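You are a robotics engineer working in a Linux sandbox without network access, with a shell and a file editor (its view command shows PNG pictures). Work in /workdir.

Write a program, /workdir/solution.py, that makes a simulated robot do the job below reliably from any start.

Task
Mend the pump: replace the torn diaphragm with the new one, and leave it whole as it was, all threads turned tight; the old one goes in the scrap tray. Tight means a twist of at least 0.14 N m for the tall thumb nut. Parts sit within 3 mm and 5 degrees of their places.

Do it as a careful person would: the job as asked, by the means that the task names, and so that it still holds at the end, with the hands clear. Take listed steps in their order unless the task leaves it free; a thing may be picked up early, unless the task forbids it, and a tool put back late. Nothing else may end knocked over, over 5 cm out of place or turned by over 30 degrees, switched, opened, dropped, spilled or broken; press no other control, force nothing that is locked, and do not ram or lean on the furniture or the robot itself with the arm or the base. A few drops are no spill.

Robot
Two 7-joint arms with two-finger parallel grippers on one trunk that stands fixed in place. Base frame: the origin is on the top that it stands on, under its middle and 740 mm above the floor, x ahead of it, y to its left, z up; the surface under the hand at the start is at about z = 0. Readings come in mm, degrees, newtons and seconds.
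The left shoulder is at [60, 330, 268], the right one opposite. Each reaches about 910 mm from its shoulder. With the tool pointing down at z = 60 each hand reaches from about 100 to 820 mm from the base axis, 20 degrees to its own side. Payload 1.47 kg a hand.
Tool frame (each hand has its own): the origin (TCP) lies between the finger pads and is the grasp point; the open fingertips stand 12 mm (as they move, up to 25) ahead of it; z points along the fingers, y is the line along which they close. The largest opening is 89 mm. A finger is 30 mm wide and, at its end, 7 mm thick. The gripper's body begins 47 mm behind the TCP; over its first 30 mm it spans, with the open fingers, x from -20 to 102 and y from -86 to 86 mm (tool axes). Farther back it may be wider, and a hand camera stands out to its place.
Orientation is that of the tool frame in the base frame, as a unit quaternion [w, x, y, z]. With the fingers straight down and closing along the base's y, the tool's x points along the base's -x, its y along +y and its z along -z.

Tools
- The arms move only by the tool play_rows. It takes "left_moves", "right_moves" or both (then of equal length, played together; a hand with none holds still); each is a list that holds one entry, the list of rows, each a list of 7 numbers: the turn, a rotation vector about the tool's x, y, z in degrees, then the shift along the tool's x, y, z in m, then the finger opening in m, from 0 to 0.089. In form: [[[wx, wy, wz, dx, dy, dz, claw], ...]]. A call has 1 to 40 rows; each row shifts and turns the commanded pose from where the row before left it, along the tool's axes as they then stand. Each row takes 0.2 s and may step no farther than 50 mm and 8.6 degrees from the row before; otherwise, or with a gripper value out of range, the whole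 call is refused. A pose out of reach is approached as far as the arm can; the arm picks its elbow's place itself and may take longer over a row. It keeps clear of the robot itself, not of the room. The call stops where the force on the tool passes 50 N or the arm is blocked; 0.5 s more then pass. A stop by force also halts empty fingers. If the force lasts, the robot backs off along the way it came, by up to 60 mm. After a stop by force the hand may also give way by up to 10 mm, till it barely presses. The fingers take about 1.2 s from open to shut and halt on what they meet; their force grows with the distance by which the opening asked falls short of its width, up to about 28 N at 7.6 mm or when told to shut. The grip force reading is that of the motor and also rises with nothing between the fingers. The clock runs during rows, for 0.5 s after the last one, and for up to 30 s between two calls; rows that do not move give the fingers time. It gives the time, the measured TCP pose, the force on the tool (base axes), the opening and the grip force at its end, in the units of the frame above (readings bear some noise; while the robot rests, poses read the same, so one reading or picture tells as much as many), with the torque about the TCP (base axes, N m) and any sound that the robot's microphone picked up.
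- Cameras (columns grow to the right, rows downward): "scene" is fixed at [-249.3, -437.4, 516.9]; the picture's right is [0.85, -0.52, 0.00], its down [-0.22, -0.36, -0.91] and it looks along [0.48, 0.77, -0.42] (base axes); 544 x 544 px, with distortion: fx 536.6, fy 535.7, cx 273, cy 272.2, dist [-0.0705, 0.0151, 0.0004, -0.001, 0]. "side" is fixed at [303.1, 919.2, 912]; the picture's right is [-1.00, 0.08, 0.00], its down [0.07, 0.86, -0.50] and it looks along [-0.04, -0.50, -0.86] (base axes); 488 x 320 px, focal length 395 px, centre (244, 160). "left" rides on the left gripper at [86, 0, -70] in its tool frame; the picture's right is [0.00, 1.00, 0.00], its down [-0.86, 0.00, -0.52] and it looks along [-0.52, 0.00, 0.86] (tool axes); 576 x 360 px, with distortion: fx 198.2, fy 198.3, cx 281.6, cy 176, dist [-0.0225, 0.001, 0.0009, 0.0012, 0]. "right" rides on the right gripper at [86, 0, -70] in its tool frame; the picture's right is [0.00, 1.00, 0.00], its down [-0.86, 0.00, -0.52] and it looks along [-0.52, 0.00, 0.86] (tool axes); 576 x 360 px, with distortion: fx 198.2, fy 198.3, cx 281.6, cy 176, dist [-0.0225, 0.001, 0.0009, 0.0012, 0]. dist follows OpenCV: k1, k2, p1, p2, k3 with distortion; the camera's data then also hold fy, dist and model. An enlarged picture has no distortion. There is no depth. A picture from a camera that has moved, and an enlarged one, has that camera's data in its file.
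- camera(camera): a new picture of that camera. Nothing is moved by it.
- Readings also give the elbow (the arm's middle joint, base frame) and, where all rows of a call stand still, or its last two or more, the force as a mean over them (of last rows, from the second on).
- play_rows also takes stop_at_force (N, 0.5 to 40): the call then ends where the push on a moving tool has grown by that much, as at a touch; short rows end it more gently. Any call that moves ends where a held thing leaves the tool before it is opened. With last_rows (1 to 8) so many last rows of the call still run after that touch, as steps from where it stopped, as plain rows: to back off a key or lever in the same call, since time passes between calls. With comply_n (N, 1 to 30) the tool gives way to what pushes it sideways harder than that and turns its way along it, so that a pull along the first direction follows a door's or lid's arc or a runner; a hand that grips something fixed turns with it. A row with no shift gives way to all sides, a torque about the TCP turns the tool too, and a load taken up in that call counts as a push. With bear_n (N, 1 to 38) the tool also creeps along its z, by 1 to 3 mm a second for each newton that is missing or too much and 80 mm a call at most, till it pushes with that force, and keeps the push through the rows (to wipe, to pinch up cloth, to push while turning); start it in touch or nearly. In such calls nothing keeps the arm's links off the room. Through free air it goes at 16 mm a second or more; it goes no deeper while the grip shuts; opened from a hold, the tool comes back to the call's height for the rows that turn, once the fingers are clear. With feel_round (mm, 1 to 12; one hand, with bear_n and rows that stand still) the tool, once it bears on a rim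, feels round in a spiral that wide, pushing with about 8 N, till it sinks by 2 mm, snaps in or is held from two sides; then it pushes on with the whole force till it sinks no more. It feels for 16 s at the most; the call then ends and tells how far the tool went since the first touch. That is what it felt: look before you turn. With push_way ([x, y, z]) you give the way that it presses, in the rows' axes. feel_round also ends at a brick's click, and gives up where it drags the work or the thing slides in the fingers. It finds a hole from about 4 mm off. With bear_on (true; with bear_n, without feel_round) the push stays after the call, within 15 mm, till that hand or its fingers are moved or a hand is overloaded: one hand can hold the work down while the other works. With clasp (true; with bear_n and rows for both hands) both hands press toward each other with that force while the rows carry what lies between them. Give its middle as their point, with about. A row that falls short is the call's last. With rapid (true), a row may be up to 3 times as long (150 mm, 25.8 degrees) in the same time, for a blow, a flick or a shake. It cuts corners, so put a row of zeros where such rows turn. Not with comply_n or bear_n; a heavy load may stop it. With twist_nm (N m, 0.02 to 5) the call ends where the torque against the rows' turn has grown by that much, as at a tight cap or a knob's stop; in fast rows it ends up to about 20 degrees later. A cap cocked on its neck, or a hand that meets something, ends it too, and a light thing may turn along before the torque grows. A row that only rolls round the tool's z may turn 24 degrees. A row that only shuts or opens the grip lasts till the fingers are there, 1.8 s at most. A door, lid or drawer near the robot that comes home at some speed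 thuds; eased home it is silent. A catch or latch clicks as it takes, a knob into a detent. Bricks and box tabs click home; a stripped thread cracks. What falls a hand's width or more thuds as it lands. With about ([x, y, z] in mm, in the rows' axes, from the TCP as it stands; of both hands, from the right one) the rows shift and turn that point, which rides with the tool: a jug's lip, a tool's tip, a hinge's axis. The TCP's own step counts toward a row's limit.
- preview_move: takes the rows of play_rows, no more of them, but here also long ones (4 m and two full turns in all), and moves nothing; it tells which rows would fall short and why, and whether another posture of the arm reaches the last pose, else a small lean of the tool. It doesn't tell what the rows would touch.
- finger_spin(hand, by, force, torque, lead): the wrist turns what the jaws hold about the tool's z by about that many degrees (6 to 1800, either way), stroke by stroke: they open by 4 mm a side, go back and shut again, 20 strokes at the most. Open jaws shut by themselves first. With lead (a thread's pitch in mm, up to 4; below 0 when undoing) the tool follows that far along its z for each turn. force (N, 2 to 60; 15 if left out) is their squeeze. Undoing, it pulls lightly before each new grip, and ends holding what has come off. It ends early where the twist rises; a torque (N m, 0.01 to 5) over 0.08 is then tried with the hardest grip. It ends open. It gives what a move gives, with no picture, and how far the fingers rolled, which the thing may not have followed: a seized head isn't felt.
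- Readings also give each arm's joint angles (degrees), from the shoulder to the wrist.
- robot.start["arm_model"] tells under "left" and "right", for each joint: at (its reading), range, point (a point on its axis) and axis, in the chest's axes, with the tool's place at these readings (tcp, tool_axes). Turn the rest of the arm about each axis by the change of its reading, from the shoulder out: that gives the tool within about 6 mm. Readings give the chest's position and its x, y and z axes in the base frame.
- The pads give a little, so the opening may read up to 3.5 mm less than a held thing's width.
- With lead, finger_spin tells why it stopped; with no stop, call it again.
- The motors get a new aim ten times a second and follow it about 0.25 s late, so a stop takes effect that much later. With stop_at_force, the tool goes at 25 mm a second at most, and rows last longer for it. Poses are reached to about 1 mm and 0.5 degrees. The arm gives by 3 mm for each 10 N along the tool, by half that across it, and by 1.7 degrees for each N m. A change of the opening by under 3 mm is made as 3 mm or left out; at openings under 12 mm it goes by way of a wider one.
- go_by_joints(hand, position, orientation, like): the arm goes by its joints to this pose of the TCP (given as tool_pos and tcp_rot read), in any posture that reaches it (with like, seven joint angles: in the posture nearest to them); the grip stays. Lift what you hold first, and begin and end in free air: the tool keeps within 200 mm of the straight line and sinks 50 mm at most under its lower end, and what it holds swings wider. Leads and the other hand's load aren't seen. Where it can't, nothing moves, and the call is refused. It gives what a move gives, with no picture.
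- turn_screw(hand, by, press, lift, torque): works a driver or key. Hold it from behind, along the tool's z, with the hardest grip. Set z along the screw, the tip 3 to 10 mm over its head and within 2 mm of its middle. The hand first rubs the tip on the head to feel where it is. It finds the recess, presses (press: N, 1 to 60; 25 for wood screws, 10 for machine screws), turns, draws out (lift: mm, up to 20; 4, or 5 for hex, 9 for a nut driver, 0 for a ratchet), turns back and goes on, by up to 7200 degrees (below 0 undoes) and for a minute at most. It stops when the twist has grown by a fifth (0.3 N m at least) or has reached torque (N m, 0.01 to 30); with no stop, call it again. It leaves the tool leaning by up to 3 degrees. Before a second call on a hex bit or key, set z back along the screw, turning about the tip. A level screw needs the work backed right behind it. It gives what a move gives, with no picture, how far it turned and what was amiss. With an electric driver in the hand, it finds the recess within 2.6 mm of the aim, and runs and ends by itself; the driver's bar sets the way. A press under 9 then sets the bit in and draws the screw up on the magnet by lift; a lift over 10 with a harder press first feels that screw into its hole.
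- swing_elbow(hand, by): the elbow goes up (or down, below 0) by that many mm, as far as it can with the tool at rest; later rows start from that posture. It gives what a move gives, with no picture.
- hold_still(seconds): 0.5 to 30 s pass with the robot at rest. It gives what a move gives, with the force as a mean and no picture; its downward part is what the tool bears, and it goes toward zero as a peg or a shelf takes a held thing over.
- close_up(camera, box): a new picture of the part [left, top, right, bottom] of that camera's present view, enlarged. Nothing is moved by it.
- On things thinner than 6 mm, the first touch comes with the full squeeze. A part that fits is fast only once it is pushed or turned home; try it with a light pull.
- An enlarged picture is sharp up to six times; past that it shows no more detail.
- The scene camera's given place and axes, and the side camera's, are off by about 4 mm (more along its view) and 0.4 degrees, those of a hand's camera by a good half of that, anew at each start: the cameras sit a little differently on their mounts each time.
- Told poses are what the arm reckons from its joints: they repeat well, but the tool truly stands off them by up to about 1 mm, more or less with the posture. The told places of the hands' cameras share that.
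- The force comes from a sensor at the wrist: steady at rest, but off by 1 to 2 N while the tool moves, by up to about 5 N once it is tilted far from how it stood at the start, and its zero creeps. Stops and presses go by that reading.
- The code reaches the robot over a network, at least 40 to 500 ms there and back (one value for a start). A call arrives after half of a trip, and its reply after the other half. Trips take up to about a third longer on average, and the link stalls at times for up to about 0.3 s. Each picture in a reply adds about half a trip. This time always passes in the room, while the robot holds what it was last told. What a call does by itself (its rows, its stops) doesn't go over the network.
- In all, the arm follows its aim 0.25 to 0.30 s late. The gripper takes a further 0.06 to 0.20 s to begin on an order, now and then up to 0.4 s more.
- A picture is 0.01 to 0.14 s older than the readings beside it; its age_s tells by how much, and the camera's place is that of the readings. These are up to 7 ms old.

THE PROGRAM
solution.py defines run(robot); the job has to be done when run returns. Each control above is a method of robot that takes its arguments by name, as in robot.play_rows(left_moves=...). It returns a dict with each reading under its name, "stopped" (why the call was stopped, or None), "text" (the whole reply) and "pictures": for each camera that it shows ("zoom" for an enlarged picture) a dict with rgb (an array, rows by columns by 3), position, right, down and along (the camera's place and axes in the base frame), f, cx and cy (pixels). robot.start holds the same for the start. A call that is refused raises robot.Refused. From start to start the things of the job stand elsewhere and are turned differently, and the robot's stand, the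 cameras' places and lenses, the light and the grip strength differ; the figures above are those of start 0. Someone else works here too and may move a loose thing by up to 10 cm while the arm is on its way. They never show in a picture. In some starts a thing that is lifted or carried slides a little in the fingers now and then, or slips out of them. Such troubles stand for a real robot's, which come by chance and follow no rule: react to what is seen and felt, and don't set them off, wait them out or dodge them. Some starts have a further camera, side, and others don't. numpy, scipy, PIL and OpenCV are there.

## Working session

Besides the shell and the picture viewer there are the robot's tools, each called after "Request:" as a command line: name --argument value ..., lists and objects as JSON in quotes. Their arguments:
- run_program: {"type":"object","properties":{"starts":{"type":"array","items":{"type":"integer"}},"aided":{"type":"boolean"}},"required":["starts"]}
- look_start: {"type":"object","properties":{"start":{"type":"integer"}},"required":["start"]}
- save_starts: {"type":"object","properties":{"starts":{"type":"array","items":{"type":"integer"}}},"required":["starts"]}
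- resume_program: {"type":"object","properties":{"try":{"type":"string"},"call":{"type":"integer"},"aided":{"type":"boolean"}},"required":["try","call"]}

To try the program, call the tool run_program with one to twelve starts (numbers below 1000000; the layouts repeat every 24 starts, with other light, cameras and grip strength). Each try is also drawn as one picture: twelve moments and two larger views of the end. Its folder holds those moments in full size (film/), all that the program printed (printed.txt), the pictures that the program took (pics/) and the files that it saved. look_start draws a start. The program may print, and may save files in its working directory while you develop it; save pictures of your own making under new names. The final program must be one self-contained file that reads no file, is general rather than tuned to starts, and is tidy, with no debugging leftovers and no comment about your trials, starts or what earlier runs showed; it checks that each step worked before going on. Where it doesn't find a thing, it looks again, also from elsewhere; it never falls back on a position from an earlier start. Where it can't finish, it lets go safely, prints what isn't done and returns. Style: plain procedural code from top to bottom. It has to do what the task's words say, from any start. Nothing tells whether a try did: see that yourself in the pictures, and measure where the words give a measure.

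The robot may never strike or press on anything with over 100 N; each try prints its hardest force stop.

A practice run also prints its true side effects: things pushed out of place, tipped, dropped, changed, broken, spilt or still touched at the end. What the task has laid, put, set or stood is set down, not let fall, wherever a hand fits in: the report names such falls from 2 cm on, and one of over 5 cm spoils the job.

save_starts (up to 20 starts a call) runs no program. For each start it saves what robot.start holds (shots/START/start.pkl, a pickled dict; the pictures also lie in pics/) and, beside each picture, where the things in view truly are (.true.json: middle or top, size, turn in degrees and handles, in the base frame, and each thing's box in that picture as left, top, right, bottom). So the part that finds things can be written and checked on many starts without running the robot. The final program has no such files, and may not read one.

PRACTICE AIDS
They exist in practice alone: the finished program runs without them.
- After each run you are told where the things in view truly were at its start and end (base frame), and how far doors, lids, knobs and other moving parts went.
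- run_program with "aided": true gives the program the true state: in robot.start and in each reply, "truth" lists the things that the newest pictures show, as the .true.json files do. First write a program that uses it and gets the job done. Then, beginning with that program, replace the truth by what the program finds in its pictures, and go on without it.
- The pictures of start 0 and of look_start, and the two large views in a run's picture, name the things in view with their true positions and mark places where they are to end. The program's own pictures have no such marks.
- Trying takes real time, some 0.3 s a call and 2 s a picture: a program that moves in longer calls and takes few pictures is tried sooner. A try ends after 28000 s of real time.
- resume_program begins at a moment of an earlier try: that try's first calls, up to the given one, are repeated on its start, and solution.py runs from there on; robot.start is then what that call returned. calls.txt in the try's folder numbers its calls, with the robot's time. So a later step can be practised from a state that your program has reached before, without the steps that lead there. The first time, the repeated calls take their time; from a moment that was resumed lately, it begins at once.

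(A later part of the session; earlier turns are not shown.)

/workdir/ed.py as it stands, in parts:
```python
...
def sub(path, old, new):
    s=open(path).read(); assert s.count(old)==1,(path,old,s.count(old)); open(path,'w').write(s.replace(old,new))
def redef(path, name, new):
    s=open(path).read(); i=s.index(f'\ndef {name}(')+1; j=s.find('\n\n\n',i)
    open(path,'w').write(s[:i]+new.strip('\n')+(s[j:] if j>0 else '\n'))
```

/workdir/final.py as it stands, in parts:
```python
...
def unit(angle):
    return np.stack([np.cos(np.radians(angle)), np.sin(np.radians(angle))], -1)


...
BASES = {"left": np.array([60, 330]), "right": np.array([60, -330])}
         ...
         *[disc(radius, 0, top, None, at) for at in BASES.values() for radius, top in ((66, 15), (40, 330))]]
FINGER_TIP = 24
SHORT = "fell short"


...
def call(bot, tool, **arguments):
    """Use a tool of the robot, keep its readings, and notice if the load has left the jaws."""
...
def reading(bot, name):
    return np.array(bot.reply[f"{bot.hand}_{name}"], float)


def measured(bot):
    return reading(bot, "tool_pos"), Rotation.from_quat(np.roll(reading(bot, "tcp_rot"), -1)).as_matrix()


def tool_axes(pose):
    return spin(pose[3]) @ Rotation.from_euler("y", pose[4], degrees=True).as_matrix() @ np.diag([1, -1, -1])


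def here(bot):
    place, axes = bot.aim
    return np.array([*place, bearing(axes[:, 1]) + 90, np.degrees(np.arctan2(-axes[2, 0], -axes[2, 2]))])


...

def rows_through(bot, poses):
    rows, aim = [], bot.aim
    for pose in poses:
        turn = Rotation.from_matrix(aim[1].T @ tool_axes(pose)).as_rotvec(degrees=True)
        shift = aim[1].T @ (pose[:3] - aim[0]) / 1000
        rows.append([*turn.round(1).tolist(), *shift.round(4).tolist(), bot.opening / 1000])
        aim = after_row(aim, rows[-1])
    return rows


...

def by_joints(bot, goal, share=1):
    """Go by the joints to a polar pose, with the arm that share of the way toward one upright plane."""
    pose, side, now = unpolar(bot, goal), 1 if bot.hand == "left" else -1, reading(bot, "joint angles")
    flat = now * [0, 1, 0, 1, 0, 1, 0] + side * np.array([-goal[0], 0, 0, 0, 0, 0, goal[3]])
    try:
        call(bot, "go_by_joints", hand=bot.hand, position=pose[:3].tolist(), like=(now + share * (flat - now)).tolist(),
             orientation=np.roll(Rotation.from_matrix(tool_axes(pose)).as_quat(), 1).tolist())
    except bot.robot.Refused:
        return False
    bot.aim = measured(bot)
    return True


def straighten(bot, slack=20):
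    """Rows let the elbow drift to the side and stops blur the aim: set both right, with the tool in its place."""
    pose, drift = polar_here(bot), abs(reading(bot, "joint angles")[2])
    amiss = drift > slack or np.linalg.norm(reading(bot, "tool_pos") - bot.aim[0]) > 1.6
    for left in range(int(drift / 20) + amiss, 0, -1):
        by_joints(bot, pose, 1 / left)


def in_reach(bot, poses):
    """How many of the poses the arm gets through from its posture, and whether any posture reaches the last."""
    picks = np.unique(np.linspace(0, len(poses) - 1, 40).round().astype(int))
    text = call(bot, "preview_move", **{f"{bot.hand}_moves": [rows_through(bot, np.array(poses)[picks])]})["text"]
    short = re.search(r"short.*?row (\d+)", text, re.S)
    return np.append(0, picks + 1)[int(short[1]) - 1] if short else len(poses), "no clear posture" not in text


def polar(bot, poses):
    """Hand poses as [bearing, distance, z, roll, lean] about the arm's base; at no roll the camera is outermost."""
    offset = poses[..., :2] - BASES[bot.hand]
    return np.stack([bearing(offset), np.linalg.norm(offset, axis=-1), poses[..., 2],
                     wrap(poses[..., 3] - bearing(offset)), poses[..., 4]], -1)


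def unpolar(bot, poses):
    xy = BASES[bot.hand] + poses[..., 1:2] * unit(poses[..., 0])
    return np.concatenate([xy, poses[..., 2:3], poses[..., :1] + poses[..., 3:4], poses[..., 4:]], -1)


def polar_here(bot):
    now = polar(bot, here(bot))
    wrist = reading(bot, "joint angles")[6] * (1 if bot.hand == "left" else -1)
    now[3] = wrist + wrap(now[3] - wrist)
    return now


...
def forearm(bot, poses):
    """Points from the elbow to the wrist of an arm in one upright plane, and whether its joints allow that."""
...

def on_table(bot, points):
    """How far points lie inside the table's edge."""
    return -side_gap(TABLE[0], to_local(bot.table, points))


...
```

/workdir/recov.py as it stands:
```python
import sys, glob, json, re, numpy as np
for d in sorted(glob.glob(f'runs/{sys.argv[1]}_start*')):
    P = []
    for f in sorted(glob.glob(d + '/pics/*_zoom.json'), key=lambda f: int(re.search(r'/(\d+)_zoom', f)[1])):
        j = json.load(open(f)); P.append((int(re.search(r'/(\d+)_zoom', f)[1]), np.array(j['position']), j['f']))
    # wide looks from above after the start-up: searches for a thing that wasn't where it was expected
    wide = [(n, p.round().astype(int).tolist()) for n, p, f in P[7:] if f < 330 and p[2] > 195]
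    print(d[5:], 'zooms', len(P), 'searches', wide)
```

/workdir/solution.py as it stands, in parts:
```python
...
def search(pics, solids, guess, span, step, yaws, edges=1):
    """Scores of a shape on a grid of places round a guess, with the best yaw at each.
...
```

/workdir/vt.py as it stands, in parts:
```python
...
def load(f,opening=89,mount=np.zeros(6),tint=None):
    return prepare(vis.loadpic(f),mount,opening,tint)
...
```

View /workdir/pics/s3323.png

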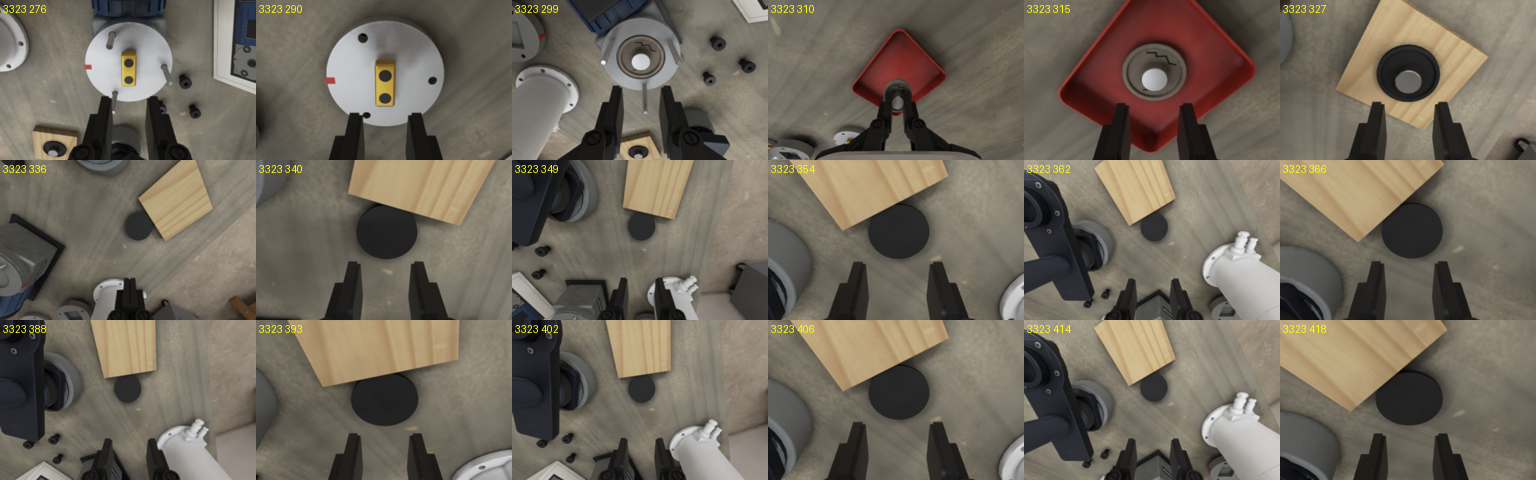

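View /workdir/pics/s3326.png

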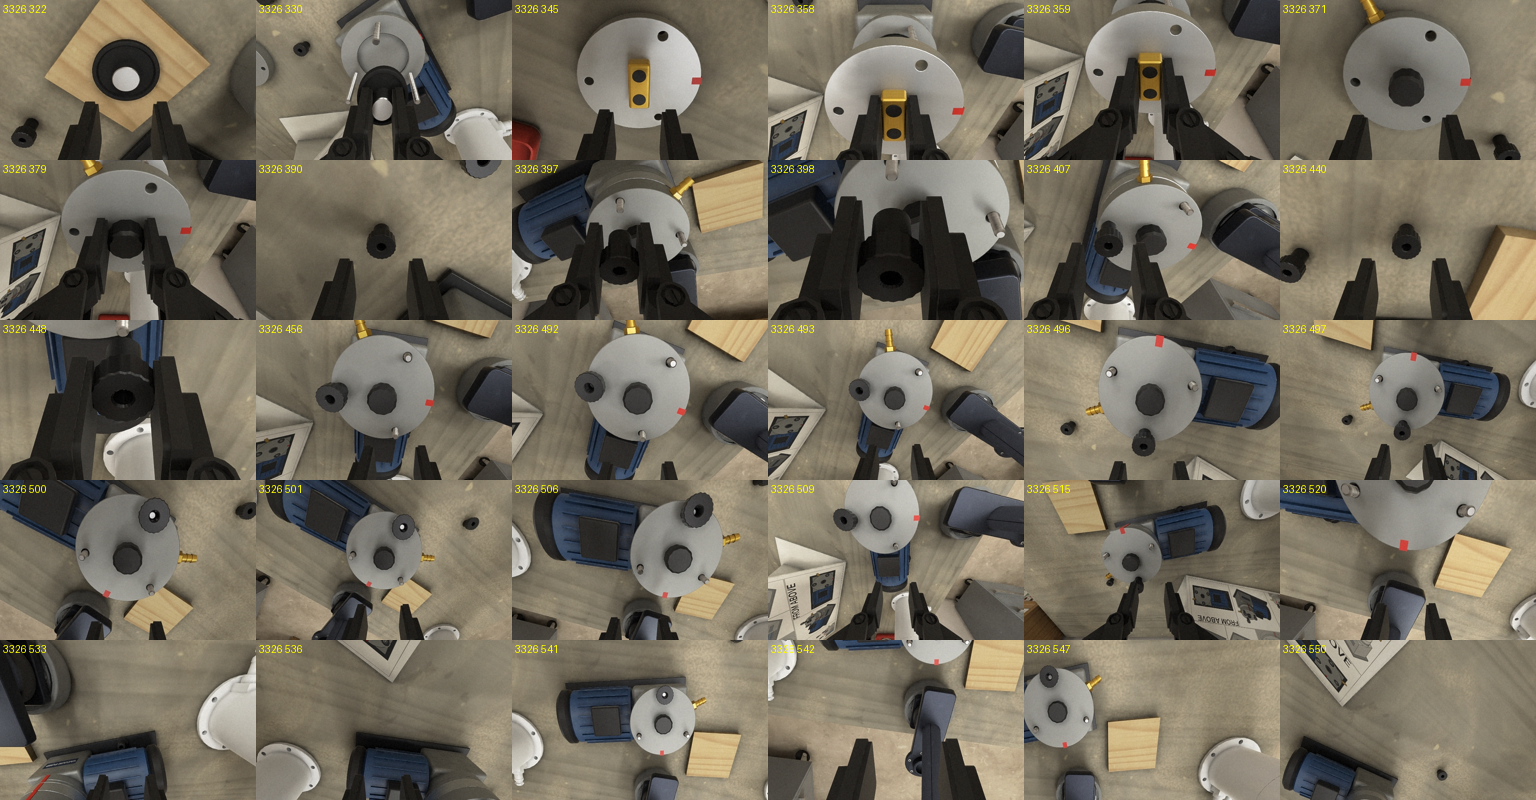

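```bash
cd /workdir; awk '$1>=322 && $1<=392' runs/042_start3326/calls.txt | awk '{printf "%s:%s(%.1f) ", $1, $4, $2-p; p=$2}'; echo; python3 - <<'EOF'
from PIL import Image
import json
d='/workdir/runs/042_start3326/pics/'
W=Image.new('RGB',(576*2,360*2))
for i,n in enumerate(['447','448','397','398']):
    W.paste(Image.open(d+n+'_zoom.png').convert('RGB').resize((576,360)),(576*(i%2),360*(i//2)))
    j=json.load(open(d+n+'_zoom.json')); print(n,{k:j[k] for k in j if k in('position','f','time')})
W.save('/workdir/pics/t.png')
EOF
python3 recov.py 042 | head -20
```

```text
322:preview_move(596.9) 323:play_rows(3.3) 324:go_by_joints(1.2) 325:close_up(0.1) 326:play_rows(1.1) 327:play_rows(2.5) 328:play_rows(1.3) 329:play_rows(1.6) 330:preview_move(1.0) 331:play_rows(5.3) 332:close_up(0.1) 333:close_up(0.4) 334:play_rows(1.3) 335:play_rows(3.4) 336:play_rows(1.3) 337:play_rows(1.7) 338:play_rows(1.4) 339:go_by_joints(1.2) 340:preview_move(0.3) 341:play_rows(2.9) 342:go_by_joints(1.1) 343:close_up(0.1) 344:play_rows(1.1) 345:play_rows(2.6) 346:play_rows(1.5) 347:play_rows(1.5) 348:preview_move(0.5) 349:play_rows(3.3) 350:close_up(0.2) 351:close_up(0.4) 352:play_rows(1.5) 353:play_rows(1.7) 354:play_rows(3.1) 355:play_rows(1.1) 356:play_rows(1.3) 357:play_rows(0.9) 358:preview_move(0.3) 359:play_rows(2.7) 360:close_up(0.2) 361:play_rows(1.1) 362:play_rows(1.7) 363:preview_move(0.2) 364:preview_move(0.1) 365:play_rows(2.0) 366:play_rows(6.5) 367:play_rows(6.1) 368:play_rows(6.5) 369:play_rows(6.1) 370:play_rows(7.1) 371:play_rows(6.6) 372:play_rows(6.7) 373:play_rows(6.9) 374:play_rows(6.5) 375:play_rows(0.9) 376:play_rows(1.9) 377:play_rows(1.7) 378:play_rows(0.9) 379:play_rows(7.2) 380:play_rows(1.6) 381:play_rows(0.9) 382:play_rows(6.3) 383:play_rows(2.1) 384:play_rows(0.9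) 385:play_rows(1.9) 386:play_rows(0.9) 387:play_rows(0.9) 388:preview_move(0.4) 389:play_rows(2.9) 390:close_up(0.2) 391:play_rows(1.2) 392:play_rows(2.5) 
447 {'position': [167.9, -17.7, 284.3], 'f': 343.4}
448 {'position': [168.0, -17.8, 284.5], 'f': 738.2}
397 {'position': [296.5, 19.7, 284.5], 'f': 436.8}
398 {'position': [296.5, 19.6, 284.5], 'f': 738.2}
042_start3312 zooms 43 searches [(133, [305, 411, 274]), (223, [315, 386, 273])]
042_start3313 zooms 43 searches [(143, [219, 15, 276]), (170, [234, 23, 275])]
042_start3316 zooms 45 searches [(172, [369, 285, 273]), (220, [363, 325, 274]), (393, [361, 282, 381])]
042_start3318 zooms 43 searches [(150, [199, 72, 275]), (176, [205, 74, 274])]
042_start3320 zooms 45 searches [(152, [118, 26, 276]), (178, [120, 26, 275]), (227, [144, 56, 275]), (363, [325, 179, 251])]
042_start3323 zooms 49 searches [(184, [227, 99, 274]), (229, [258, 124, 274]), (255, [346, 266, 251]), (259, [293, 222, 251]), (265, [292, 312, 251]), (336, [-26, 89, 250]), (349, [-74, 109, 250]), (362, [-88, 140, 252]), (375, [-88, 141, 251]), (388, [-89, 126, 251]), (402, [-88, 122, 251]), (414, [-89, 139, 251]), (427, [-90, 144, 251]), (440, [-88, 126, 250]), (453, [-88, 125, 251]), (466, [-88, 127, 251])]
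042_start3325 zooms 43 searches [(172, [324, 302, 275])]
042_start3326 zooms 109 searches [(156, [178, -16, 276]), (182, [168, -20, 275]), (493, [198, -6, 301]), (497, [132, 17, 302]), (501, [209, 62, 301]), (506, [194, 81, 291]), (509, [160, 20, 290]), (515, [106, 64, 290]), (520, [159, 33, 250]), (527, [283, -2, 251]), (533, [6, 142, 251]), (536, [290, 197, 251]), (690, [198, -6, 301]), (694, [132, 18, 301]), (698, [210, 64, 300]), (703, [194, 80, 291]), (706, [159, 20, 291]), (711, [105, 64, 290]), (716, [159, 34, 251]), (724, [282, -2, 253]), (730, [6, 142, 252]), (733, [290, 197, 251])]
042_start3329 zooms 43 searches [(177, [263, 184, 274]), (222, [278, 220, 274])]
042_start3330 zooms 25 searches [(204, [224, 156, 257]), (249, [259, 218, 257])]
042_start3331 zooms 45 searches [(150, [121, 84, 275]), (176, [120, 84, 274]), (382, [301, 214, 251])]
042_start3333 zooms 43 searches [(115, [152, -18, 275]), (143, [160, -22, 273])]
```

View /workdir/pics/t.png

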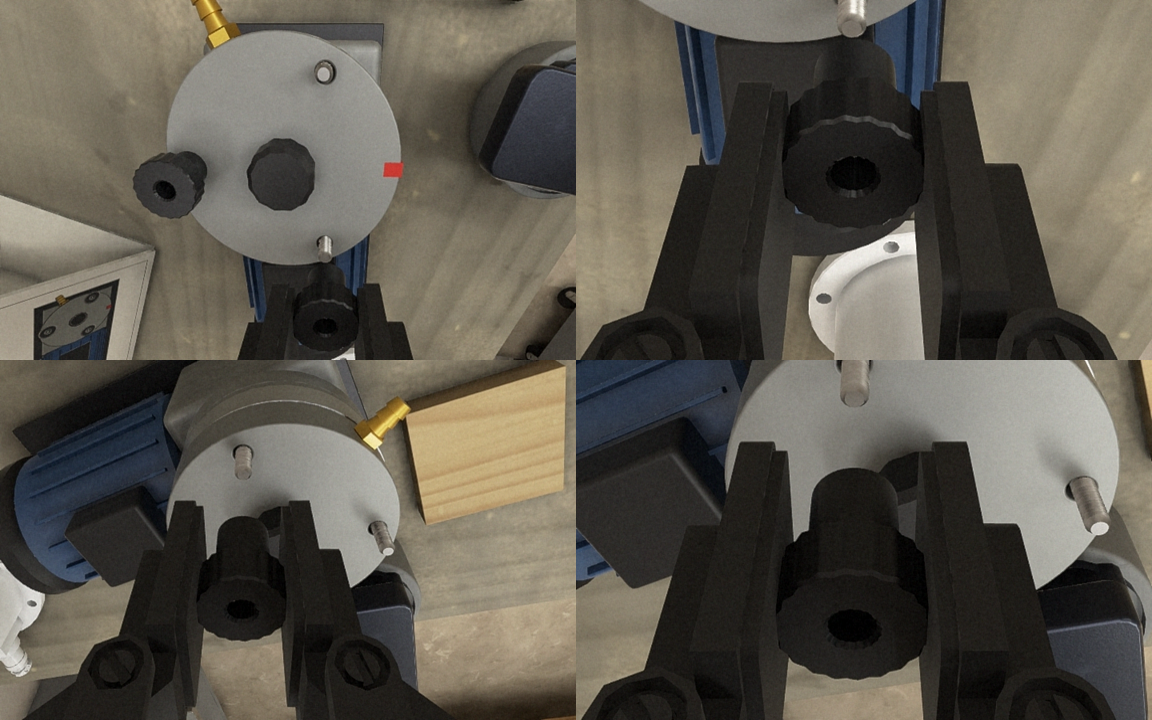

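```bash
cd /workdir; awk '$1>=390 && $1<=445' runs/042_start3326/calls.txt | awk '{printf "%s:%s(%.1f) ", $1, $4, $2-p; p=$2}'; echo; cat runs/042_start3326/pics/448_zoom.json; echo; sed -n 1,317p src/b_vision.py
```

```text
390:close_up(749.1) 391:play_rows(1.2) 392:play_rows(2.5) 393:play_rows(1.5) 394:play_rows(1.5) 395:preview_move(0.5) 396:play_rows(4.9) 397:close_up(0.2) 398:close_up(0.3) 399:play_rows(1.2) 400:play_rows(2.1) 401:play_rows(1.3) 402:play_rows(1.3) 403:play_rows(1.0) 404:preview_move(0.3) 405:play_rows(1.7) 406:close_up(0.1) 407:play_rows(1.1) 408:play_rows(1.7) 409:preview_move(0.2) 410:preview_move(0.2) 411:play_rows(1.9) 412:play_rows(6.3) 413:play_rows(6.3) 414:play_rows(6.3) 415:play_rows(6.1) 416:play_rows(6.3) 417:play_rows(6.1) 418:play_rows(6.3) 419:play_rows(6.5) 420:play_rows(6.3) 421:play_rows(6.4) 422:play_rows(0.9) 423:play_rows(6.3) 424:play_rows(0.9) 425:play_rows(6.7) 426:play_rows(0.9) 427:play_rows(6.3) 428:play_rows(0.9) 429:play_rows(6.3) 430:play_rows(1.0) 431:play_rows(6.3) 432:play_rows(0.9) 433:play_rows(6.3) 434:play_rows(0.9) 435:play_rows(1.9) 436:play_rows(0.9) 437:preview_move(0.3) 438:play_rows(1.7) 439:close_up(0.2) 440:close_up(0.3) 441:preview_move(0.9) 442:play_rows(3.5) 443:close_up(0.2) 444:close_up(0.3) 445:preview_move(1.1) 
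{"position": [168.0, -17.8, 284.5], "right": [-0.9791, -0.2034, 0.0035], "down": [-0.1723, 0.838, 0.5177], "along": [-0.1082, 0.5063, -0.8556], "f": 738.2, "cx": 288.5, "cy": 13.4, "age_s": 0.048}


# ---------------------------------------------------------------- seeing

CAMERA_AT = np.array([86, 0, -70])
CAMERA_AXES = np.array([[0, 1, 0], [-0.856, 0, -0.517], [-0.517, 0, 0.856]])

# Brightness, redness, blueness and busyness as logarithms against the table's: (mean, spread).
PAINTS = {
    "table": ((0, 0, 0, 0), (0.25, 0.04, 0.04, 9)),
    "dark": ((-0.85, -0.04, 0.11, 1), (0.35, 0.06, 0.07, 9)),
    "case": ((-0.15, -0.05, 0.09, 1), (0.3, 0.04, 0.05, 9)),
    "metal": ((0.2, -0.05, 0.1, 1), (0.35, 0.04, 0.045, 9)),
    "blue": ((-0.7, -0.27, 0.38, 1), (0.3, 0.1, 0.11, 9)),
    "red": ((-0.35, 0.87, 0, 1), (0.35, 0.25, 0.1, 9)),
    "brass": ((0.1, 0.1, -0.6, 1), (0.45, 0.12, 0.25, 9)),
    "wood": ((0.22, 0.05, -0.14, 1), (0.18, 0.04, 0.06, 9)),
    "worn": ((-0.3, 0.08, -0.03, 1), (0.3, 0.05, 0.06, 9)),
    "plain": ((0, 0, 0, -0.1), (9, 9, 9, 0.6)),
    "print": ((0.23, -0.03, 0.06, 1.5), (0.4, 0.06, 0.07, 0.55)),
}


def project(pic, points, mount=None):
    """Pixels of base-frame points. The mount is the camera's error: a shift and a turn in its own axes."""
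    mount = pic["mount"] if mount is None else mount
    seen = (points - pic["position"]) @ pic["axes"].T - mount[:3]
    seen = seen - np.cross(np.radians(mount[3:]), seen)
    depth = np.maximum(seen[..., 2], 1e-3)
    x, y = np.clip(seen[..., 0] / depth, -2.5, 2.5), np.clip(seen[..., 1] / depth, -2.5, 2.5)
    if pic.get("dist") is not None:
        k1, k2, p1, p2, k3 = pic["dist"]
        r2 = x * x + y * y
        gain = 1 + r2 * (k1 + r2 * (k2 + r2 * k3))
        x, y = x * gain + 2 * p1 * x * y + p2 * (r2 + 2 * x * x), y * gain + 2 * p2 * x * y + p1 * (r2 + 2 * y * y)
    return np.stack([pic["f"] * x + pic["cx"], pic.get("fy", pic["f"]) * y + pic["cy"]], -1)


def sample(image, pixels):
    return cv2.remap(image, pixels.astype(np.float32), None, cv2.INTER_LINEAR)


def level_grid(centre, reach, step, height):
    offsets = step * np.arange(-reach, reach + 1)
    x, y = np.meshgrid(centre[0] + offsets, centre[1] + offsets, indexing="ij")
    return np.stack([x, y, np.full(x.shape, height)], -1)


def hand_outline(opening):
    """Corners of the hand's convex pieces in the tool frame."""
    inner, tip = opening / 2, 24.5 - 12.5 * (opening / 89) ** 2.5
    pieces = [[(x, y, z) for x in (-38, 42) for y in (-64, 64) for z in (-68, -72)]]
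    for side in (-1, 1):
        for section in ([(inner, tip), (inner + 8, tip), (inner, tip - 45), (inner + 8, tip - 45)],
                        [(inner, tip - 19), (inner + 17, tip - 19), (inner, tip - 62), (inner + 19, tip - 62)],
                        [(inner, tip - 50), (inner + 26, tip - 45), (8, -72), (inner + 45, -72)]):
            pieces.append([(x, side * y, z) for x in (-17, 18) for y, z in section])
    return [np.array(piece, float) for piece in pieces]


def prepare(pic, mount, opening, tint=None, hiding=()):
    """A hand camera's picture with the hand masked out and its colours taken against the table's.

    The tint is the table's redness and blueness in this camera, where already known.
    """
    pic = dict(pic, mount=mount, position=np.array(pic["position"], float),
               axes=np.array([pic["right"], pic["down"], pic["along"]], float))
    own = [(piece - CAMERA_AT) @ CAMERA_AXES.T @ pic["axes"] + pic["position"] for piece in hand_outline(opening)]
    pic["clear"] = np.ones(pic["rgb"].shape[:2], np.float32)
    for piece in [*own, *hiding]:
        cv2.fillConvexPoly(pic["clear"], cv2.convexHull(project(pic, piece).astype(np.int32)), 0)
    pic["log"] = np.log(pic["rgb"].astype(np.float32) + 8)
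    smooth = cv2.GaussianBlur(pic["log"], (0, 0), 0.7)
    bright = smooth.mean(-1)
    busy = np.log(cv2.GaussianBlur(np.abs(bright - cv2.GaussianBlur(bright, (0, 0), 2)), (0, 0), 4) + 0.004)
    colour = np.dstack([bright, smooth[..., 0] - smooth[..., 1], smooth[..., 2] - smooth[..., 1], busy])
    pixels = project(pic, level_grid((150, 0), 70, 8, 0)[30:110])
    table = sample(colour, pixels)[sample(pic["clear"], pixels) > 0.99]
    if len(table) < 2000:
        table = colour[pic["clear"] > 0][::20]
    pic["table"] = np.median(table, 0)
    if tint is not None:
        alike = np.abs(table[:, 1:3] - tint).max(1) < 0.05
        pic["table"][1:3] = tint
        if alike.mean() > 0.04:
            pic["table"] = np.median(table[alike], 0)
    pic["colour"] = colour - pic["table"]
    return pic


def patches(solids, spacing):
    """Points on the top faces of a shape and on the table round it, as (point, paint)."""
    found = []
    for s in solids:
        reach = int((max(s.half_x, s.half_y) + s.radius) / spacing) + 1
        points = level_grid((s.x, s.y), reach, spacing, s.high).reshape(-1, 3)
        keep = side_gap(s, points) < -min(2, min(s.half_x, s.half_y) / 2 + s.radius / 2)
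        for other in solids[solids.index(s) + 1:]:
            keep &= (side_gap(other, points) > 1) | (other.high < s.high)
        found += [(point, s.paint) for point in points[keep] if s.paint]
    return found


def rims(solids, spacing):
    """Points on the sharp edges of a shape that no other piece covers, with their normals' bearings."""
    pairs = [outline(s, height, spacing) for s in solids if s.sharp for height in {s.low, s.high}]
    points, normals = np.vstack([p for p, _ in pairs]), np.concatenate([n for _, n in pairs])
    bare = gap(solids, points + np.column_stack([unit(normals), np.full(len(points), 0.5)])) > 0
    return points[bare], normals[bare]


def in_sight(solids, pose, points, eye):
    toward = to_local(pose, eye) - points
    toward /= np.linalg.norm(toward, axis=1, keepdims=True)
    return gap(solids, points[:, None] + np.geomspace(1.5, 120, 30)[:, None] * toward[:, None]).min(1) > -0.15


def paint_map(pics, paint, grid):
    """How well the pictures show a paint at the points of a grid, from -1 to 1."""
    mean, spread = PAINTS[paint]
    total, count = 0, 0
    for pic in pics:
        pixels = project(pic, grid)
        clear = sample(pic["clear"], pixels) > 0.99
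        miss = (((sample(pic["colour"], pixels) - np.float32(mean)) / np.float32(spread)) ** 2).sum(-1)
        total, count = total + clear * (1.4 * np.exp(-miss / 4) - 0.4), count + clear
    return total / np.maximum(count, min(len(pics), 2))


def edge_maps(pics, grid, step):
    """The cosine and the sine of twice the bearing of the edges that show on a grid."""
    maps = 0
    for pic in pics:
        pixels = project(pic, grid)
        blur = 0.5 * step * pic["f"] / np.linalg.norm(grid.mean((0, 1)) - pic["position"])
        view = cv2.GaussianBlur(sample(cv2.GaussianBlur(pic["log"], (0, 0), blur), pixels), (0, 0), 0.6)
        dx, dy = np.gradient(view, axis=(0, 1))
        clear = cv2.erode(sample(pic["clear"], pixels), np.ones((5, 5))) > 0.99
        strength = (dx * dx + dy * dy).sum(-1) + 0.004
        maps = maps + np.array([(dx * dx - dy * dy).sum(-1), 2 * (dx * dy).sum(-1)]) * clear / strength
    return maps / len(pics)


def search(pics, solids, guess, span, step, yaws, edges=1):
    """Scores of a shape on a grid of places round a guess, with the best yaw at each.

    Its edges weigh so much against its colours.
    """
    size = max(np.hypot(abs(s.x) + s.half_x, abs(s.y) + s.half_y) + s.radius for s in solids)
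    marks = patches(solids, max(size / 14, 2.5))
    if guess[2] + solids[0].low < 2:
        margin = 8 + 0.1 * size
        rim = solids[0]._replace(radius=max(s.radius for s in solids) + margin) if solids[0].radius else \
            solids[0]._replace(half_x=solids[0].half_x + margin, half_y=solids[0].half_y + margin)
        marks += [(point, "table") for point in outline(rim, 0, size / 4)[0]]
    pad, reach = int(1.2 * size / step + 12 / step) + 2, int(span / step)
    grids = {}

    def grid(height):
        return grids.setdefault(height, level_grid(guess, reach + pad, step, guess[2] + height))

    names = sorted({(paint, point[2]) for point, paint in marks})
    maps = [paint_map(pics, paint, grid(height)) for paint, height in names]
    points = np.array([point for point, _ in marks])
    layer = np.array([names.index((paint, point[2])) for point, paint in marks])
    paints = [paint for _, paint in marks]
    weight = np.array([paints.count(paint) ** -0.7 for paint in paints])
    weight /= weight.sum()
    normals = np.zeros(0)
    if edges:
        rim, normals = rims(solids, max(size / 20, 2.5))
        shown = np.any([in_sight(solids, guess, rim, pic["position"]) for pic in pics], 0) if np.ptp(yaws) < 45 \
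            else gap(solids, rim + [0, 0, 2]) > 0.5
        rim, normals = rim[shown], normals[shown]
        heights, index = np.unique(rim[:, 2], return_inverse=True)
        layer = np.concatenate([layer, len(maps) + 2 * index, len(maps) + 2 * index + 1])
        maps += [m for height in heights for m in edge_maps(pics, grid(height), step)]
        points = np.vstack([points, rim, rim])
    windows = np.lib.stride_tricks.sliding_window_view(np.float32(maps), (2 * reach + 1,) * 2, axis=(1, 2))
    scores, yaws = [], np.unique(yaws)
    for yaw in yaws:
        i, j = np.round(points @ spin(yaw).T / step).astype(int).T[:2] + pad
        weights = np.concatenate([weight, *(edges * unit(2 * (normals + yaw)).T / max(len(normals), 1))])
        scores.append(np.tensordot(np.float32(weights), windows[layer, i, j], 1) / (1 + edges))
    places = level_grid(guess, reach, step, guess[2])
    return np.dstack([places, yaws[np.argmax(scores, 0)]]), np.max(scores, 0)


def best_of(poses, scores):
    return poses.reshape(-1, 4)[scores.argmax()], scores.max()


def match_edges(pic, solids, pose, reach):
    """For the shape's edges in sight: the points, their normals in the picture and the edges found along them."""
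    points, normals = rims(solids, 2)
    tangents = np.column_stack([unit(normals + 90), 0 * normals])
    for s in solids:
        if s.sharp and 0 < s.radius < 20:
            facing = bearing(to_local(pose, pic["position"])[:2] - [s.x, s.y])
            for side, z in itertools.product((-90, 90), np.arange(s.low + 2, s.high - 1, 3)):
                points = np.vstack([points, [*([s.x, s.y] + s.radius * unit(facing + side)), z]])
                tangents = np.vstack([tangents, [0, 0, 1]])
    shown = in_sight(solids, pose, points, pic["position"])
    points, tangents = points[shown], tangents[shown]
    pixels = project(pic, to_base(pose, points))
    along = project(pic, to_base(pose, points + tangents)) - pixels
    across = along[:, ::-1] * [1, -1] / np.maximum(np.linalg.norm(along, axis=1, keepdims=True), 1e-9)
    scale = pic["f"] / np.maximum((to_base(pose, points) - pic["position"]) @ pic["axes"][2], 1)
    offsets = np.linspace(-1, 1, 33) * np.maximum(reach * scale, 2.5)[:, None]
    line = pixels[:, None] + offsets[..., None] * across[:, None]
    smooth = cv2.GaussianBlur(np.sqrt(np.float32(pic["rgb"])), (0, 0), 1)
    slope = np.linalg.norm(sample(smooth, line + across[:, None]) - sample(smooth, line - across[:, None]), axis=-1)
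    peaks = (slope[:, 1:-1] >= slope[:, :-2]) & (slope[:, 1:-1] > slope[:, 2:])
    pick = (slope[:, 1:-1] * peaks * (1 - 0.6 * np.linspace(-1, 1, 33)[1:-1] ** 2)).argmax(1) + 1
    rows = np.arange(len(points))
    clear = sample(pic["clear"], line).min(1) > 0.99
    strength = np.minimum(slope[rows, pick] * peaks[rows, pick - 1], 1.5) / 1.5
    return points[clear], (across / scale[:, None])[clear], line[rows, pick][clear], strength[clear]


def refine(pics, solids, pose, slack=(9, 9, 0.5, 9), mount_slack=0):
    """Fit a shape to the edges in the pictures: its pose, the camera's mount and the share of edges that fit."""
    first = np.concatenate([pose, pics[0]["mount"]])
    slack = np.concatenate([slack, mount_slack * np.repeat([1, 0.1], 3)])
    free, values = slack > 0, first.copy()

    def misses(values):
        return [((project(pic, to_base(values[:4], points), values[4:]) - found) * across).sum(1)
                for pic, (points, across, found, _) in zip(pics, matches)]

    def costs(part):
        values[free] = part
        miss = np.concatenate(misses(values)) / (0.2 * reach)
        fit = np.sign(miss) * np.sqrt(np.log1p(miss ** 2)) * strength * 3 / reach / np.sqrt(len(miss) / len(pics) / 9)
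        return np.concatenate([fit, (part - first[free]) / slack[free]])

    for reach in (3, 2.5, 2, 1.5, 1.2):
        matches = [match_edges(dict(pic, mount=values[4:]), solids, values[:4], reach) for pic in pics]
        strength = np.concatenate([match[3] for match in matches])
        if len(strength) < 12:
            return pose, first[4:], 0
        values[free] = least_squares(costs, values[free], max_nfev=12).x
    good = (np.abs(np.concatenate(misses(values))) < 0.6) & (strength > 0.2)
    return values[:4], values[4:], good.mean()


def locate(pics, solids, guess, span, turn):
    """Look for a shape within a span and a turn of a guess: its pose and a score from about 0 to 0.8."""
    size = max(abs(s.x) + s.half_x + s.radius for s in solids)
    step = np.clip(size / 25, 1.5, 3)
    pose, _ = best_of(*search(pics, solids, guess, span, step, guess[3] + np.arange(-turn, turn + 1, 5)))
    pose, score = best_of(*search(pics, solids, pose, 2 * step, 1, pose[3] + np.arange(-6, 7, 1.5) * (turn > 0)))
    return refine(pics, solids, pose, (3, 3, 0.5, 3 * (turn > 0)))[0], score


def fit_mount(pics, solids, guess):
    """The pose of a shape and the camera's mount that agree with pictures from several sides, as in refine."""
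    marks = np.column_stack([STUDS, np.full(3, solids[-1].low)])
    seen = [project(pic, to_base(locate([pic], solids, guess, 12, 5)[0], marks)) for pic in pics]

    def misses(values):
        off = [(project(pic, to_base(values[:4], marks), np.append(values[4:], [0, 0, 0])) - pixels) * 200 / pic["f"]
               for pic, pixels in zip(pics, seen)]
        return np.concatenate([np.ravel(off), 5 * values[2:3], values[4:] / 3])

    values = least_squares(misses, np.append(guess, [0, 0, 0]), loss="soft_l1").x
    pose, mount = values[:4], np.append(values[4:], [0, 0, 0])
    for _ in range(2):
        pose, mount, share = refine([dict(pic, mount=mount) for pic in pics], solids, pose, mount_slack=2.5)
    return pose, mount, share


def nut_shade(eye, pose, tilt):
    """How a nut with its head over a pose looks from an eye, on a 1 mm grid 12 mm up. The bore is darkest."""
    ends = [(s, z) for s in NUT[:2] for z in (s.low, s.high)] + [(NUT[2], 0), (NUT[2], NUT[2].high)]
    rings = np.array([[[*(s.radius * unit(angle)), z] for angle in range(0, 360, 15)] for s, z in ends])
    rings = (rings - rings[2:4].mean((0, 1))) @ Rotation.from_euler("y", tilt, degrees=True).as_matrix().T
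    rings = to_base(pose, rings - [0, 0, rings[..., 2].min()])
    flat = eye + (rings - eye) * (pose[2] + 12 - eye[2]) / (rings[..., 2:] - eye[2]) - pose[:3]
    flat = np.int32(4 * (flat[..., 1::-1] + 34.5))
    shade = np.zeros((4 * 69, 4 * 69), np.float32)
    for piece in (flat[0:2], flat[2:4]):
        cv2.fillConvexPoly(shade, cv2.convexHull(piece.reshape(-1, 2)), 1)
    foot, top = rings[4:].mean(1)
    facing = (top - foot) @ (eye - top) / np.linalg.norm(top - foot) / np.linalg.norm(eye - top)
    if abs(facing) > 0.3:
        cv2.fillConvexPoly(shade, flat[5 if facing > 0 else 4], 2)
    return cv2.GaussianBlur(cv2.resize(shade, (69, 69), interpolation=cv2.INTER_AREA), (0, 0), 0.4)


def match_nut(pic, guess):
    """Fit a nut's outline near a guess: its pose, a score from about 0 to 0.9 and its tilt toward its yaw."""
    grid = level_grid(guess, 34 + 12, 1, guess[2] + 12)
    pixels, blur = project(pic, grid), 0.4 * pic["f"] / np.linalg.norm(guess[:3] - pic["position"])
    dark = cv2.GaussianBlur(pic["log"] @ np.float32([-4 / 3, -1 / 3, 2 / 3]), (0, 0), blur)
    slopes = np.dstack(np.gradient(sample(dark, pixels)))
    clear = cv2.erode(sample(pic["clear"], pixels), np.ones((3, 3))) > 0.99
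    slopes *= (clear / np.sqrt((slopes ** 2).sum(-1) + 0.01))[..., None]
    places, fits = level_grid(guess, 12, 1, guess[2]), []
    for tilt, yaw in [(UPRIGHT, 0), (UPSIDE_DOWN, 0), *itertools.product([LYING], range(0, 360, 10))]:
        edges = np.dstack(np.gradient(nut_shade(pic["position"], np.append(guess[:3], yaw), tilt)))
        scores = cv2.matchTemplate(slopes, edges, cv2.TM_CCORR) / np.linalg.norm(edges, axis=-1).sum()
        fits.append((*best_of(np.dstack([places, np.full(scores.shape, yaw)]), scores), tilt))
    return max(fits, key=lambda fit: fit[1])


def locate_nut(pic, guess, span):
    """Look for a nut in any posture among the dark spots within a span of a guess, as in match_nut."""
    spots = [guess]
    if span > 12:
        grid = level_grid(guess, int(span / 3), 3, guess[2] + 12)
        dark = np.float32(paint_map([pic], "dark", grid))
        spot = cv2.GaussianBlur(dark, (0, 0), 2.5) - cv2.GaussianBlur(dark, (0, 0), 6)
        peaks = spot == cv2.dilate(spot, np.ones((7, 7)))
        spots = grid[peaks][np.argsort(-spot[peaks])[:12]] - [0, 0, 12]
    pose, score, tilt = max((match_nut(pic, spot) for spot in spots), key=lambda fit: fit[1])
    return refine([pic], NUT, pose, (2, 2, 0, 0))[0] if tilt == UPRIGHT else pose, score, tilt
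```

```bash
cd /workdir; cat > dev/print_test.py <<'EOF'
def run(robot):
    s = robot.start
    print(s.get('stopped'), s['left_tool_pos'], s['left_tcp_rot'], s['left_gripper_width'], s['left_ft_force'])
    r = robot.close_up(camera='left', box=[200, 160, 360, 260])
    for t in r.get('truth', []):
        if 'nut' in t['name'] or 'head' in t['name']: print({k: t[k] for k in t if k != 'box'})
EOF
cp dev/print_test.py solution.py
```

```text
(no output)
```

Request:
resume_program --try "042_start3326" --call 398 --aided true

```text
start 3326: the program ran to its end; ended at 762 s after 1 calls; force stops 0; side effects: dp nut1 is still touched; picture: runs/052_start3326/film.png
truly, at the start (base frame, mm): vacuum pump middle [163.0, 91.0, 78.0], turned -78.0 degrees; new diaphragm middle [103.0, -108.0, 25.0], turned -84.0 degrees; valve plate middle [175.0, 32.0, 119.0], turned -78.0 degrees; pump head middle [176.0, 25.0, 139.0], turned -78.0 degrees; tall thumb nut middle [213.0, 40.0, 154.0], turned -78.0 degrees; tall thumb nut middle [151.0, 63.0, 154.0], turned -78.0 degrees; tall thumb nut middle [166.0, -6.0, 154.0], turned -78.0 degrees; scrap top [105.0, 642.0, 4.0], turned -82.0 degrees; pump leaflet middle [430.0, 364.0, 133.0], turned -102.0 degrees
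truly, at the end (base frame, mm): vacuum pump middle [163.0, 91.0, 78.0], turned -78.0 degrees; new diaphragm middle [175.0, 31.0, 107.0], turned -59.0 degrees; valve plate middle [175.0, 32.0, 119.0], turned -78.0 degrees; pump head middle [176.0, 25.0, 139.0], turned -79.0 degrees; tall thumb nut middle [213.0, 40.0, 154.0], turned 160.0 degrees; tall thumb nut middle [152.0, 59.0, 189.0], turned 117.0 degrees; tall thumb nut middle [312.0, -78.0, 13.0], turned 130.0 degrees; scrap top [105.0, 643.0, 4.0], turned -82.0 degrees; spares board middle [103.0, -108.0, 9.0], turned -84.0 degrees; pump leaflet middle [430.0, 364.0, 133.0], turned -102.0 degrees
None [150.6, 65.1, 214.1] [0.0, 0.776, -0.631, -0.001] 21.1 [0.2, 0.6, 1.0]
{'name': 'pump head', 'centre': [176.0, 25.0, 139.0], 'size': [111.0, 96.0, 36.0], 'yaw': -79.0, 'tilt': 0, 'foot_top_z': [121.0, 157.0]}
{'name': 'tall thumb nut', 'centre': [213.0, 40.0, 154.0], 'size': [22.0, 22.0, 26.0], 'yaw': 160.0, 'tilt': 0, 'foot_top_z': [141.0, 167.0]}
{'name': 'tall thumb nut', 'centre': [152.0, 59.0, 189.0], 'size': [22.0, 22.0, 26.0], 'yaw': 117.0, 'tilt': 0, 'foot_top_z': [176.0, 202.0]}
{'name': 'tall thumb nut', 'centre': [312.0, -78.0, 13.0], 'size': [22.0, 22.0, 26.0], 'yaw': 130.0, 'tilt': 0, 'foot_top_z': [0.0, 26.0]}
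```

Request:
resume_program --try "042_start3326" --call 400 --aided true

```text
start 3326: the program ran to its end; ended at 765 s after 1 calls; force stops 0; side effects: dp nut1 is still touched; picture: runs/053_start3326/film.png
truly, at the start (base frame, mm): vacuum pump middle [163.0, 91.0, 78.0], turned -78.0 degrees; new diaphragm middle [103.0, -108.0, 25.0], turned -84.0 degrees; valve plate middle [175.0, 32.0, 119.0], turned -78.0 degrees; pump head middle [176.0, 25.0, 139.0], turned -78.0 degrees; tall thumb nut middle [213.0, 40.0, 154.0], turned -78.0 degrees; tall thumb nut middle [151.0, 63.0, 154.0], turned -78.0 degrees; tall thumb nut middle [166.0, -6.0, 154.0], turned -78.0 degrees; scrap top [105.0, 642.0, 4.0], turned -82.0 degrees; pump leaflet middle [430.0, 364.0, 133.0], turned -102.0 degrees
truly, at the end (base frame, mm): vacuum pump middle [163.0, 91.0, 78.0], turned -78.0 degrees; valve plate middle [175.0, 32.0, 119.0], turned -78.0 degrees; pump head middle [176.0, 25.0, 139.0], turned -79.0 degrees; tall thumb nut middle [213.0, 40.0, 154.0], turned 160.0 degrees; tall thumb nut middle [153.0, 57.0, 168.0], turned 117.0 degrees; tall thumb nut middle [312.0, -78.0, 13.0], turned 130.0 degrees; torn diaphragm middle [104.0, 644.0, 11.0], turned 70.0 degrees; scrap top [105.0, 643.0, 4.0], turned -82.0 degrees; spares board middle [103.0, -108.0, 9.0], turned -84.0 degrees; pump leaflet middle [430.0, 364.0, 133.0], turned -102.0 degrees
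stopped in row 6 (left hand): the force on the tool changed by as much as was asked; the commanded pose now lies on the row's line, as far along as the tool got [151.4, 63.2, 193.4] [0.0, 0.776, -0.631, -0.001] 21.1 [0.4, 0.5, 2.0]
{'name': 'pump head', 'centre': [176.0, 25.0, 139.0], 'size': [111.0, 96.0, 36.0], 'yaw': -79.0, 'tilt': 0, 'foot_top_z': [121.0, 157.0]}
{'name': 'tall thumb nut', 'centre': [213.0, 40.0, 154.0], 'size': [22.0, 22.0, 26.0], 'yaw': 160.0, 'tilt': 0, 'foot_top_z': [141.0, 167.0]}
{'name': 'tall thumb nut', 'centre': [153.0, 57.0, 168.0], 'size': [22.0, 22.0, 26.0], 'yaw': 117.0, 'tilt': 1, 'foot_top_z': [155.0, 181.0]}
{'name': 'tall thumb nut', 'centre': [312.0, -78.0, 13.0], 'size': [22.0, 22.0, 26.0], 'yaw': 130.0, 'tilt': 0, 'foot_top_z': [0.0, 26.0]}
```

```bash
cd /workdir; cp solution_042.py solution.py; python3 - <<'EOF'
import glob,re,collections,numpy as np
vals=collections.defaultdict(list); lost=collections.Counter(); n=0
for f in sorted(glob.glob('runs/0[2-4]*/log.txt')):
    run=int(f[5:8])
    if run<27: continue
    t=open(f).read()
    if 'get_ready' not in t: continue
    n+=1; part=None
    for l in t.splitlines():
        m=re.search(r'> put_on (.*)',l)
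        if m: part=m[1].strip()
        m=re.search(r'held_offset -> \[(.*?)\]',l)
        if m: vals['nut' if 'nut' in part else part].append((np.array(m[1].split(),float),f[5:-8]))
        m=re.search(r'LOST (\w+ \w+)',l)
        if m: lost['nut' if 'nut' in m[1] else m[1]]+=1
print(n,'tries',lost)
for k,v in vals.items():
    a=np.array([x for x,_ in v]); print(k,len(a),'zero',(np.abs(a).sum(1)==0).sum(),'pct |z|',np.percentile(np.abs(a[:,2]),[50,90,97]).round(1))
    for x,f in v:
        if np.linalg.norm(x[:3])>2.2: print('   ',x,f)
EOF
```

```text
76 tries Counter({'valve plate': 10, 'pump head': 7, 'torn diaphragm': 3, 'new diaphragm': 1, 'nut': 1})
valve plate 74 zero 0 pct |z| [1.2 2.4 4. ]
    [-0.34  0.98 -2.92 -0.14  0.  ] 028_start2475
    [1.35 0.74 1.7  0.25 0.  ] 029_start2501
    [ 0.86 -0.42 -2.59  0.03  0.  ] 029_start2523
    [-1.49 -0.22 -3.21  0.23  0.  ] 031_start2547
    [-0.27  1.3   2.03  0.29  0.  ] 034_start3122
    [-0.58 -0.7  -3.1   0.04  0.  ] 034_start3123
    [ 1.33 -0.97  1.54  0.32  0.  ] 034_start3136
    [ 1.05  1.56 -4.15 -0.17  0.  ] 036_start3182
    [ 0.86 -0.   -6.66  0.11  0.  ] 038_start3200
    [-0.33  1.44 -4.84  0.39  0.  ] 041_start3248
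    [ 1.35 -0.28 -3.    0.15  0.  ] 041_start3273
pump head 71 zero 0 pct |z| [0.7 1.3 1.6]
    [-2.66  0.67  0.82 -0.44  0.  ] 028_start2475
    [-1.49 -0.05 -5.66  3.01  0.  ] 031_start2547
    [-1.54 -1.3   1.29 -0.07  0.  ] 034_start3122
    [-2.1  -0.73  0.29 -0.1   0.  ] 035_start3166
    [ 0.26  0.43 -2.3  -0.7   0.  ] 038_start3200
nut 207 zero 0 pct |z| [0.7 1.6 2.5]
    [ -0.16  -0.43 -15.12   0.     0.  ] 027_start2450
    [ 0.13 -0.26  2.38  0.    0.  ] 027_start2457
    [-0.58  0.5  -6.6   0.    0.  ] 028_start2475
    [0.8  0.24 2.86 0.   0.  ] 028_start2484
    [ 0.72 -0.52  2.02  0.    0.  ] 028_start2492
    [-0.2   0.27 -5.72  0.    0.  ] 029_start2503
    [ 0.37  0.28 -5.37  0.    0.  ] 031_start2566
    [-0.15  0.19  2.58  0.    0.  ] 035_start3167
    [ -0.14  -0.43 -21.29   0.     0.  ] 036_start3190
```

```bash
cd /workdir; cat ed.py; python3 - <<'EOF'
exec(open('/workdir/ed.py').read())
sub(C, 'FINGER_TIP = 24\n', 'FINGER_TIP = 24\nDEAD_POINT = 5\n')
sub(C, 'def rows_through(bot, poses):\n', 'def rows_through(bot, poses, most_turn=8.4):\n')
sub(C, '''.as_rotvec(degrees=True)
        shift = aim[1].T''', '''.as_rotvec(degrees=True)
        turn /= max(np.linalg.norm(turn) / most_turn, 1)
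        shift = aim[1].T''')
redef(C, 'by_joints', '''def by_joints(bot, goal, share=1):
    """Go by the joints to a polar pose, with the arm that share of the way toward one upright plane."""
    pose, side, now = unpolar(bot, goal), 1 if bot.hand == "left" else -1, reading(bot, "joint angles")
    flat = np.array([-side * goal[0], shoulder(bot, pose), 0, now[3], 0, now[5], side * goal[3]])
    try:
        call(bot, "go_by_joints", hand=bot.hand, position=pose[:3].tolist(), like=(now + share * (flat - now)).tolist(),
             orientation=np.roll(Rotation.from_matrix(tool_axes(pose)).as_quat(), 1).tolist())
    except bot.robot.Refused:
        return False
    bot.aim = measured(bot)
    return True
''')
redef(C, 'straighten', '''def straighten(bot, slack=20):
    """Rows let the elbow drift to the side and stops blur the aim: set both right, with the tool in its place.

    An arm that has flipped to its mirror image is left so: away from the dead point, undoing that swings the hand.
    """
    pose, joints, upright = polar_here(bot), reading(bot, "joint angles"), shoulder(bot, here(bot))
    drift = abs(joints[2])
    mirrored = drift > 60 and abs(upright) > DEAD_POINT and upright * joints[1] < 0
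    amiss = drift > slack or np.linalg.norm(reading(bot, "tool_pos") - bot.aim[0]) > 1.6
    for share in [0] if mirrored else 1 / np.arange(int(drift / 20) + amiss, 0, -1):
        by_joints(bot, pose, share)
''')
sub(C, '''    text = call(bot, "preview_move", **{f"{bot.hand}_moves": [rows_through(bot, np.array(poses)[picks])]})["text"]
''', '''    rows = rows_through(bot, np.array(poses)[picks], 180)
    text = call(bot, "preview_move", **{f"{bot.hand}_moves": [rows]})["text"]
''')
sub(C, '''def on_table(bot, points):''', '''def shoulder(bot, poses):
    """The second joint's angle with the arm in one upright plane. Zero is a dead point, where the arm may flip."""
    return 80 - np.degrees(np.arccos(((forearm(bot, poses)[0][..., 0, :2] - BASES[bot.hand])
                                      * unit(polar(bot, poses)[..., 0])).sum(-1) / 298))


def on_table(bot, points):''')
EOF
grep -n "forearm(" src/*.py
```

```text
A,B,C,D,Z=[f'/workdir/src/{n}.py' for n in ('a_shapes','b_vision','c_motion','d_job','z_debug')]
def sub(path, old, new):
    s=open(path).read(); assert s.count(old)==1,(path,old,s.count(old)); open(path,'w').write(s.replace(old,new))
def redef(path, name, new):
    s=open(path).read(); i=s.index(f'\ndef {name}(')+1; j=s.find('\n\n\n',i)
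    open(path,'w').write(s[:i]+new.strip('\n')+(s[j:] if j>0 else '\n'))
src/c_motion.py:208:def forearm(bot, poses):
src/c_motion.py:225:    return 80 - np.degrees(np.arccos(((forearm(bot, poses)[0][..., 0, :2] - BASES[bot.hand])
src/c_motion.py:253:    arm, allowed = forearm(bot, poses)
src/d_job.py:259:    cramped = np.linalg.norm(point[:2] - BASES[bot.hand]) < 148 or not forearm(bot, pinch(point, 0))[1]
```

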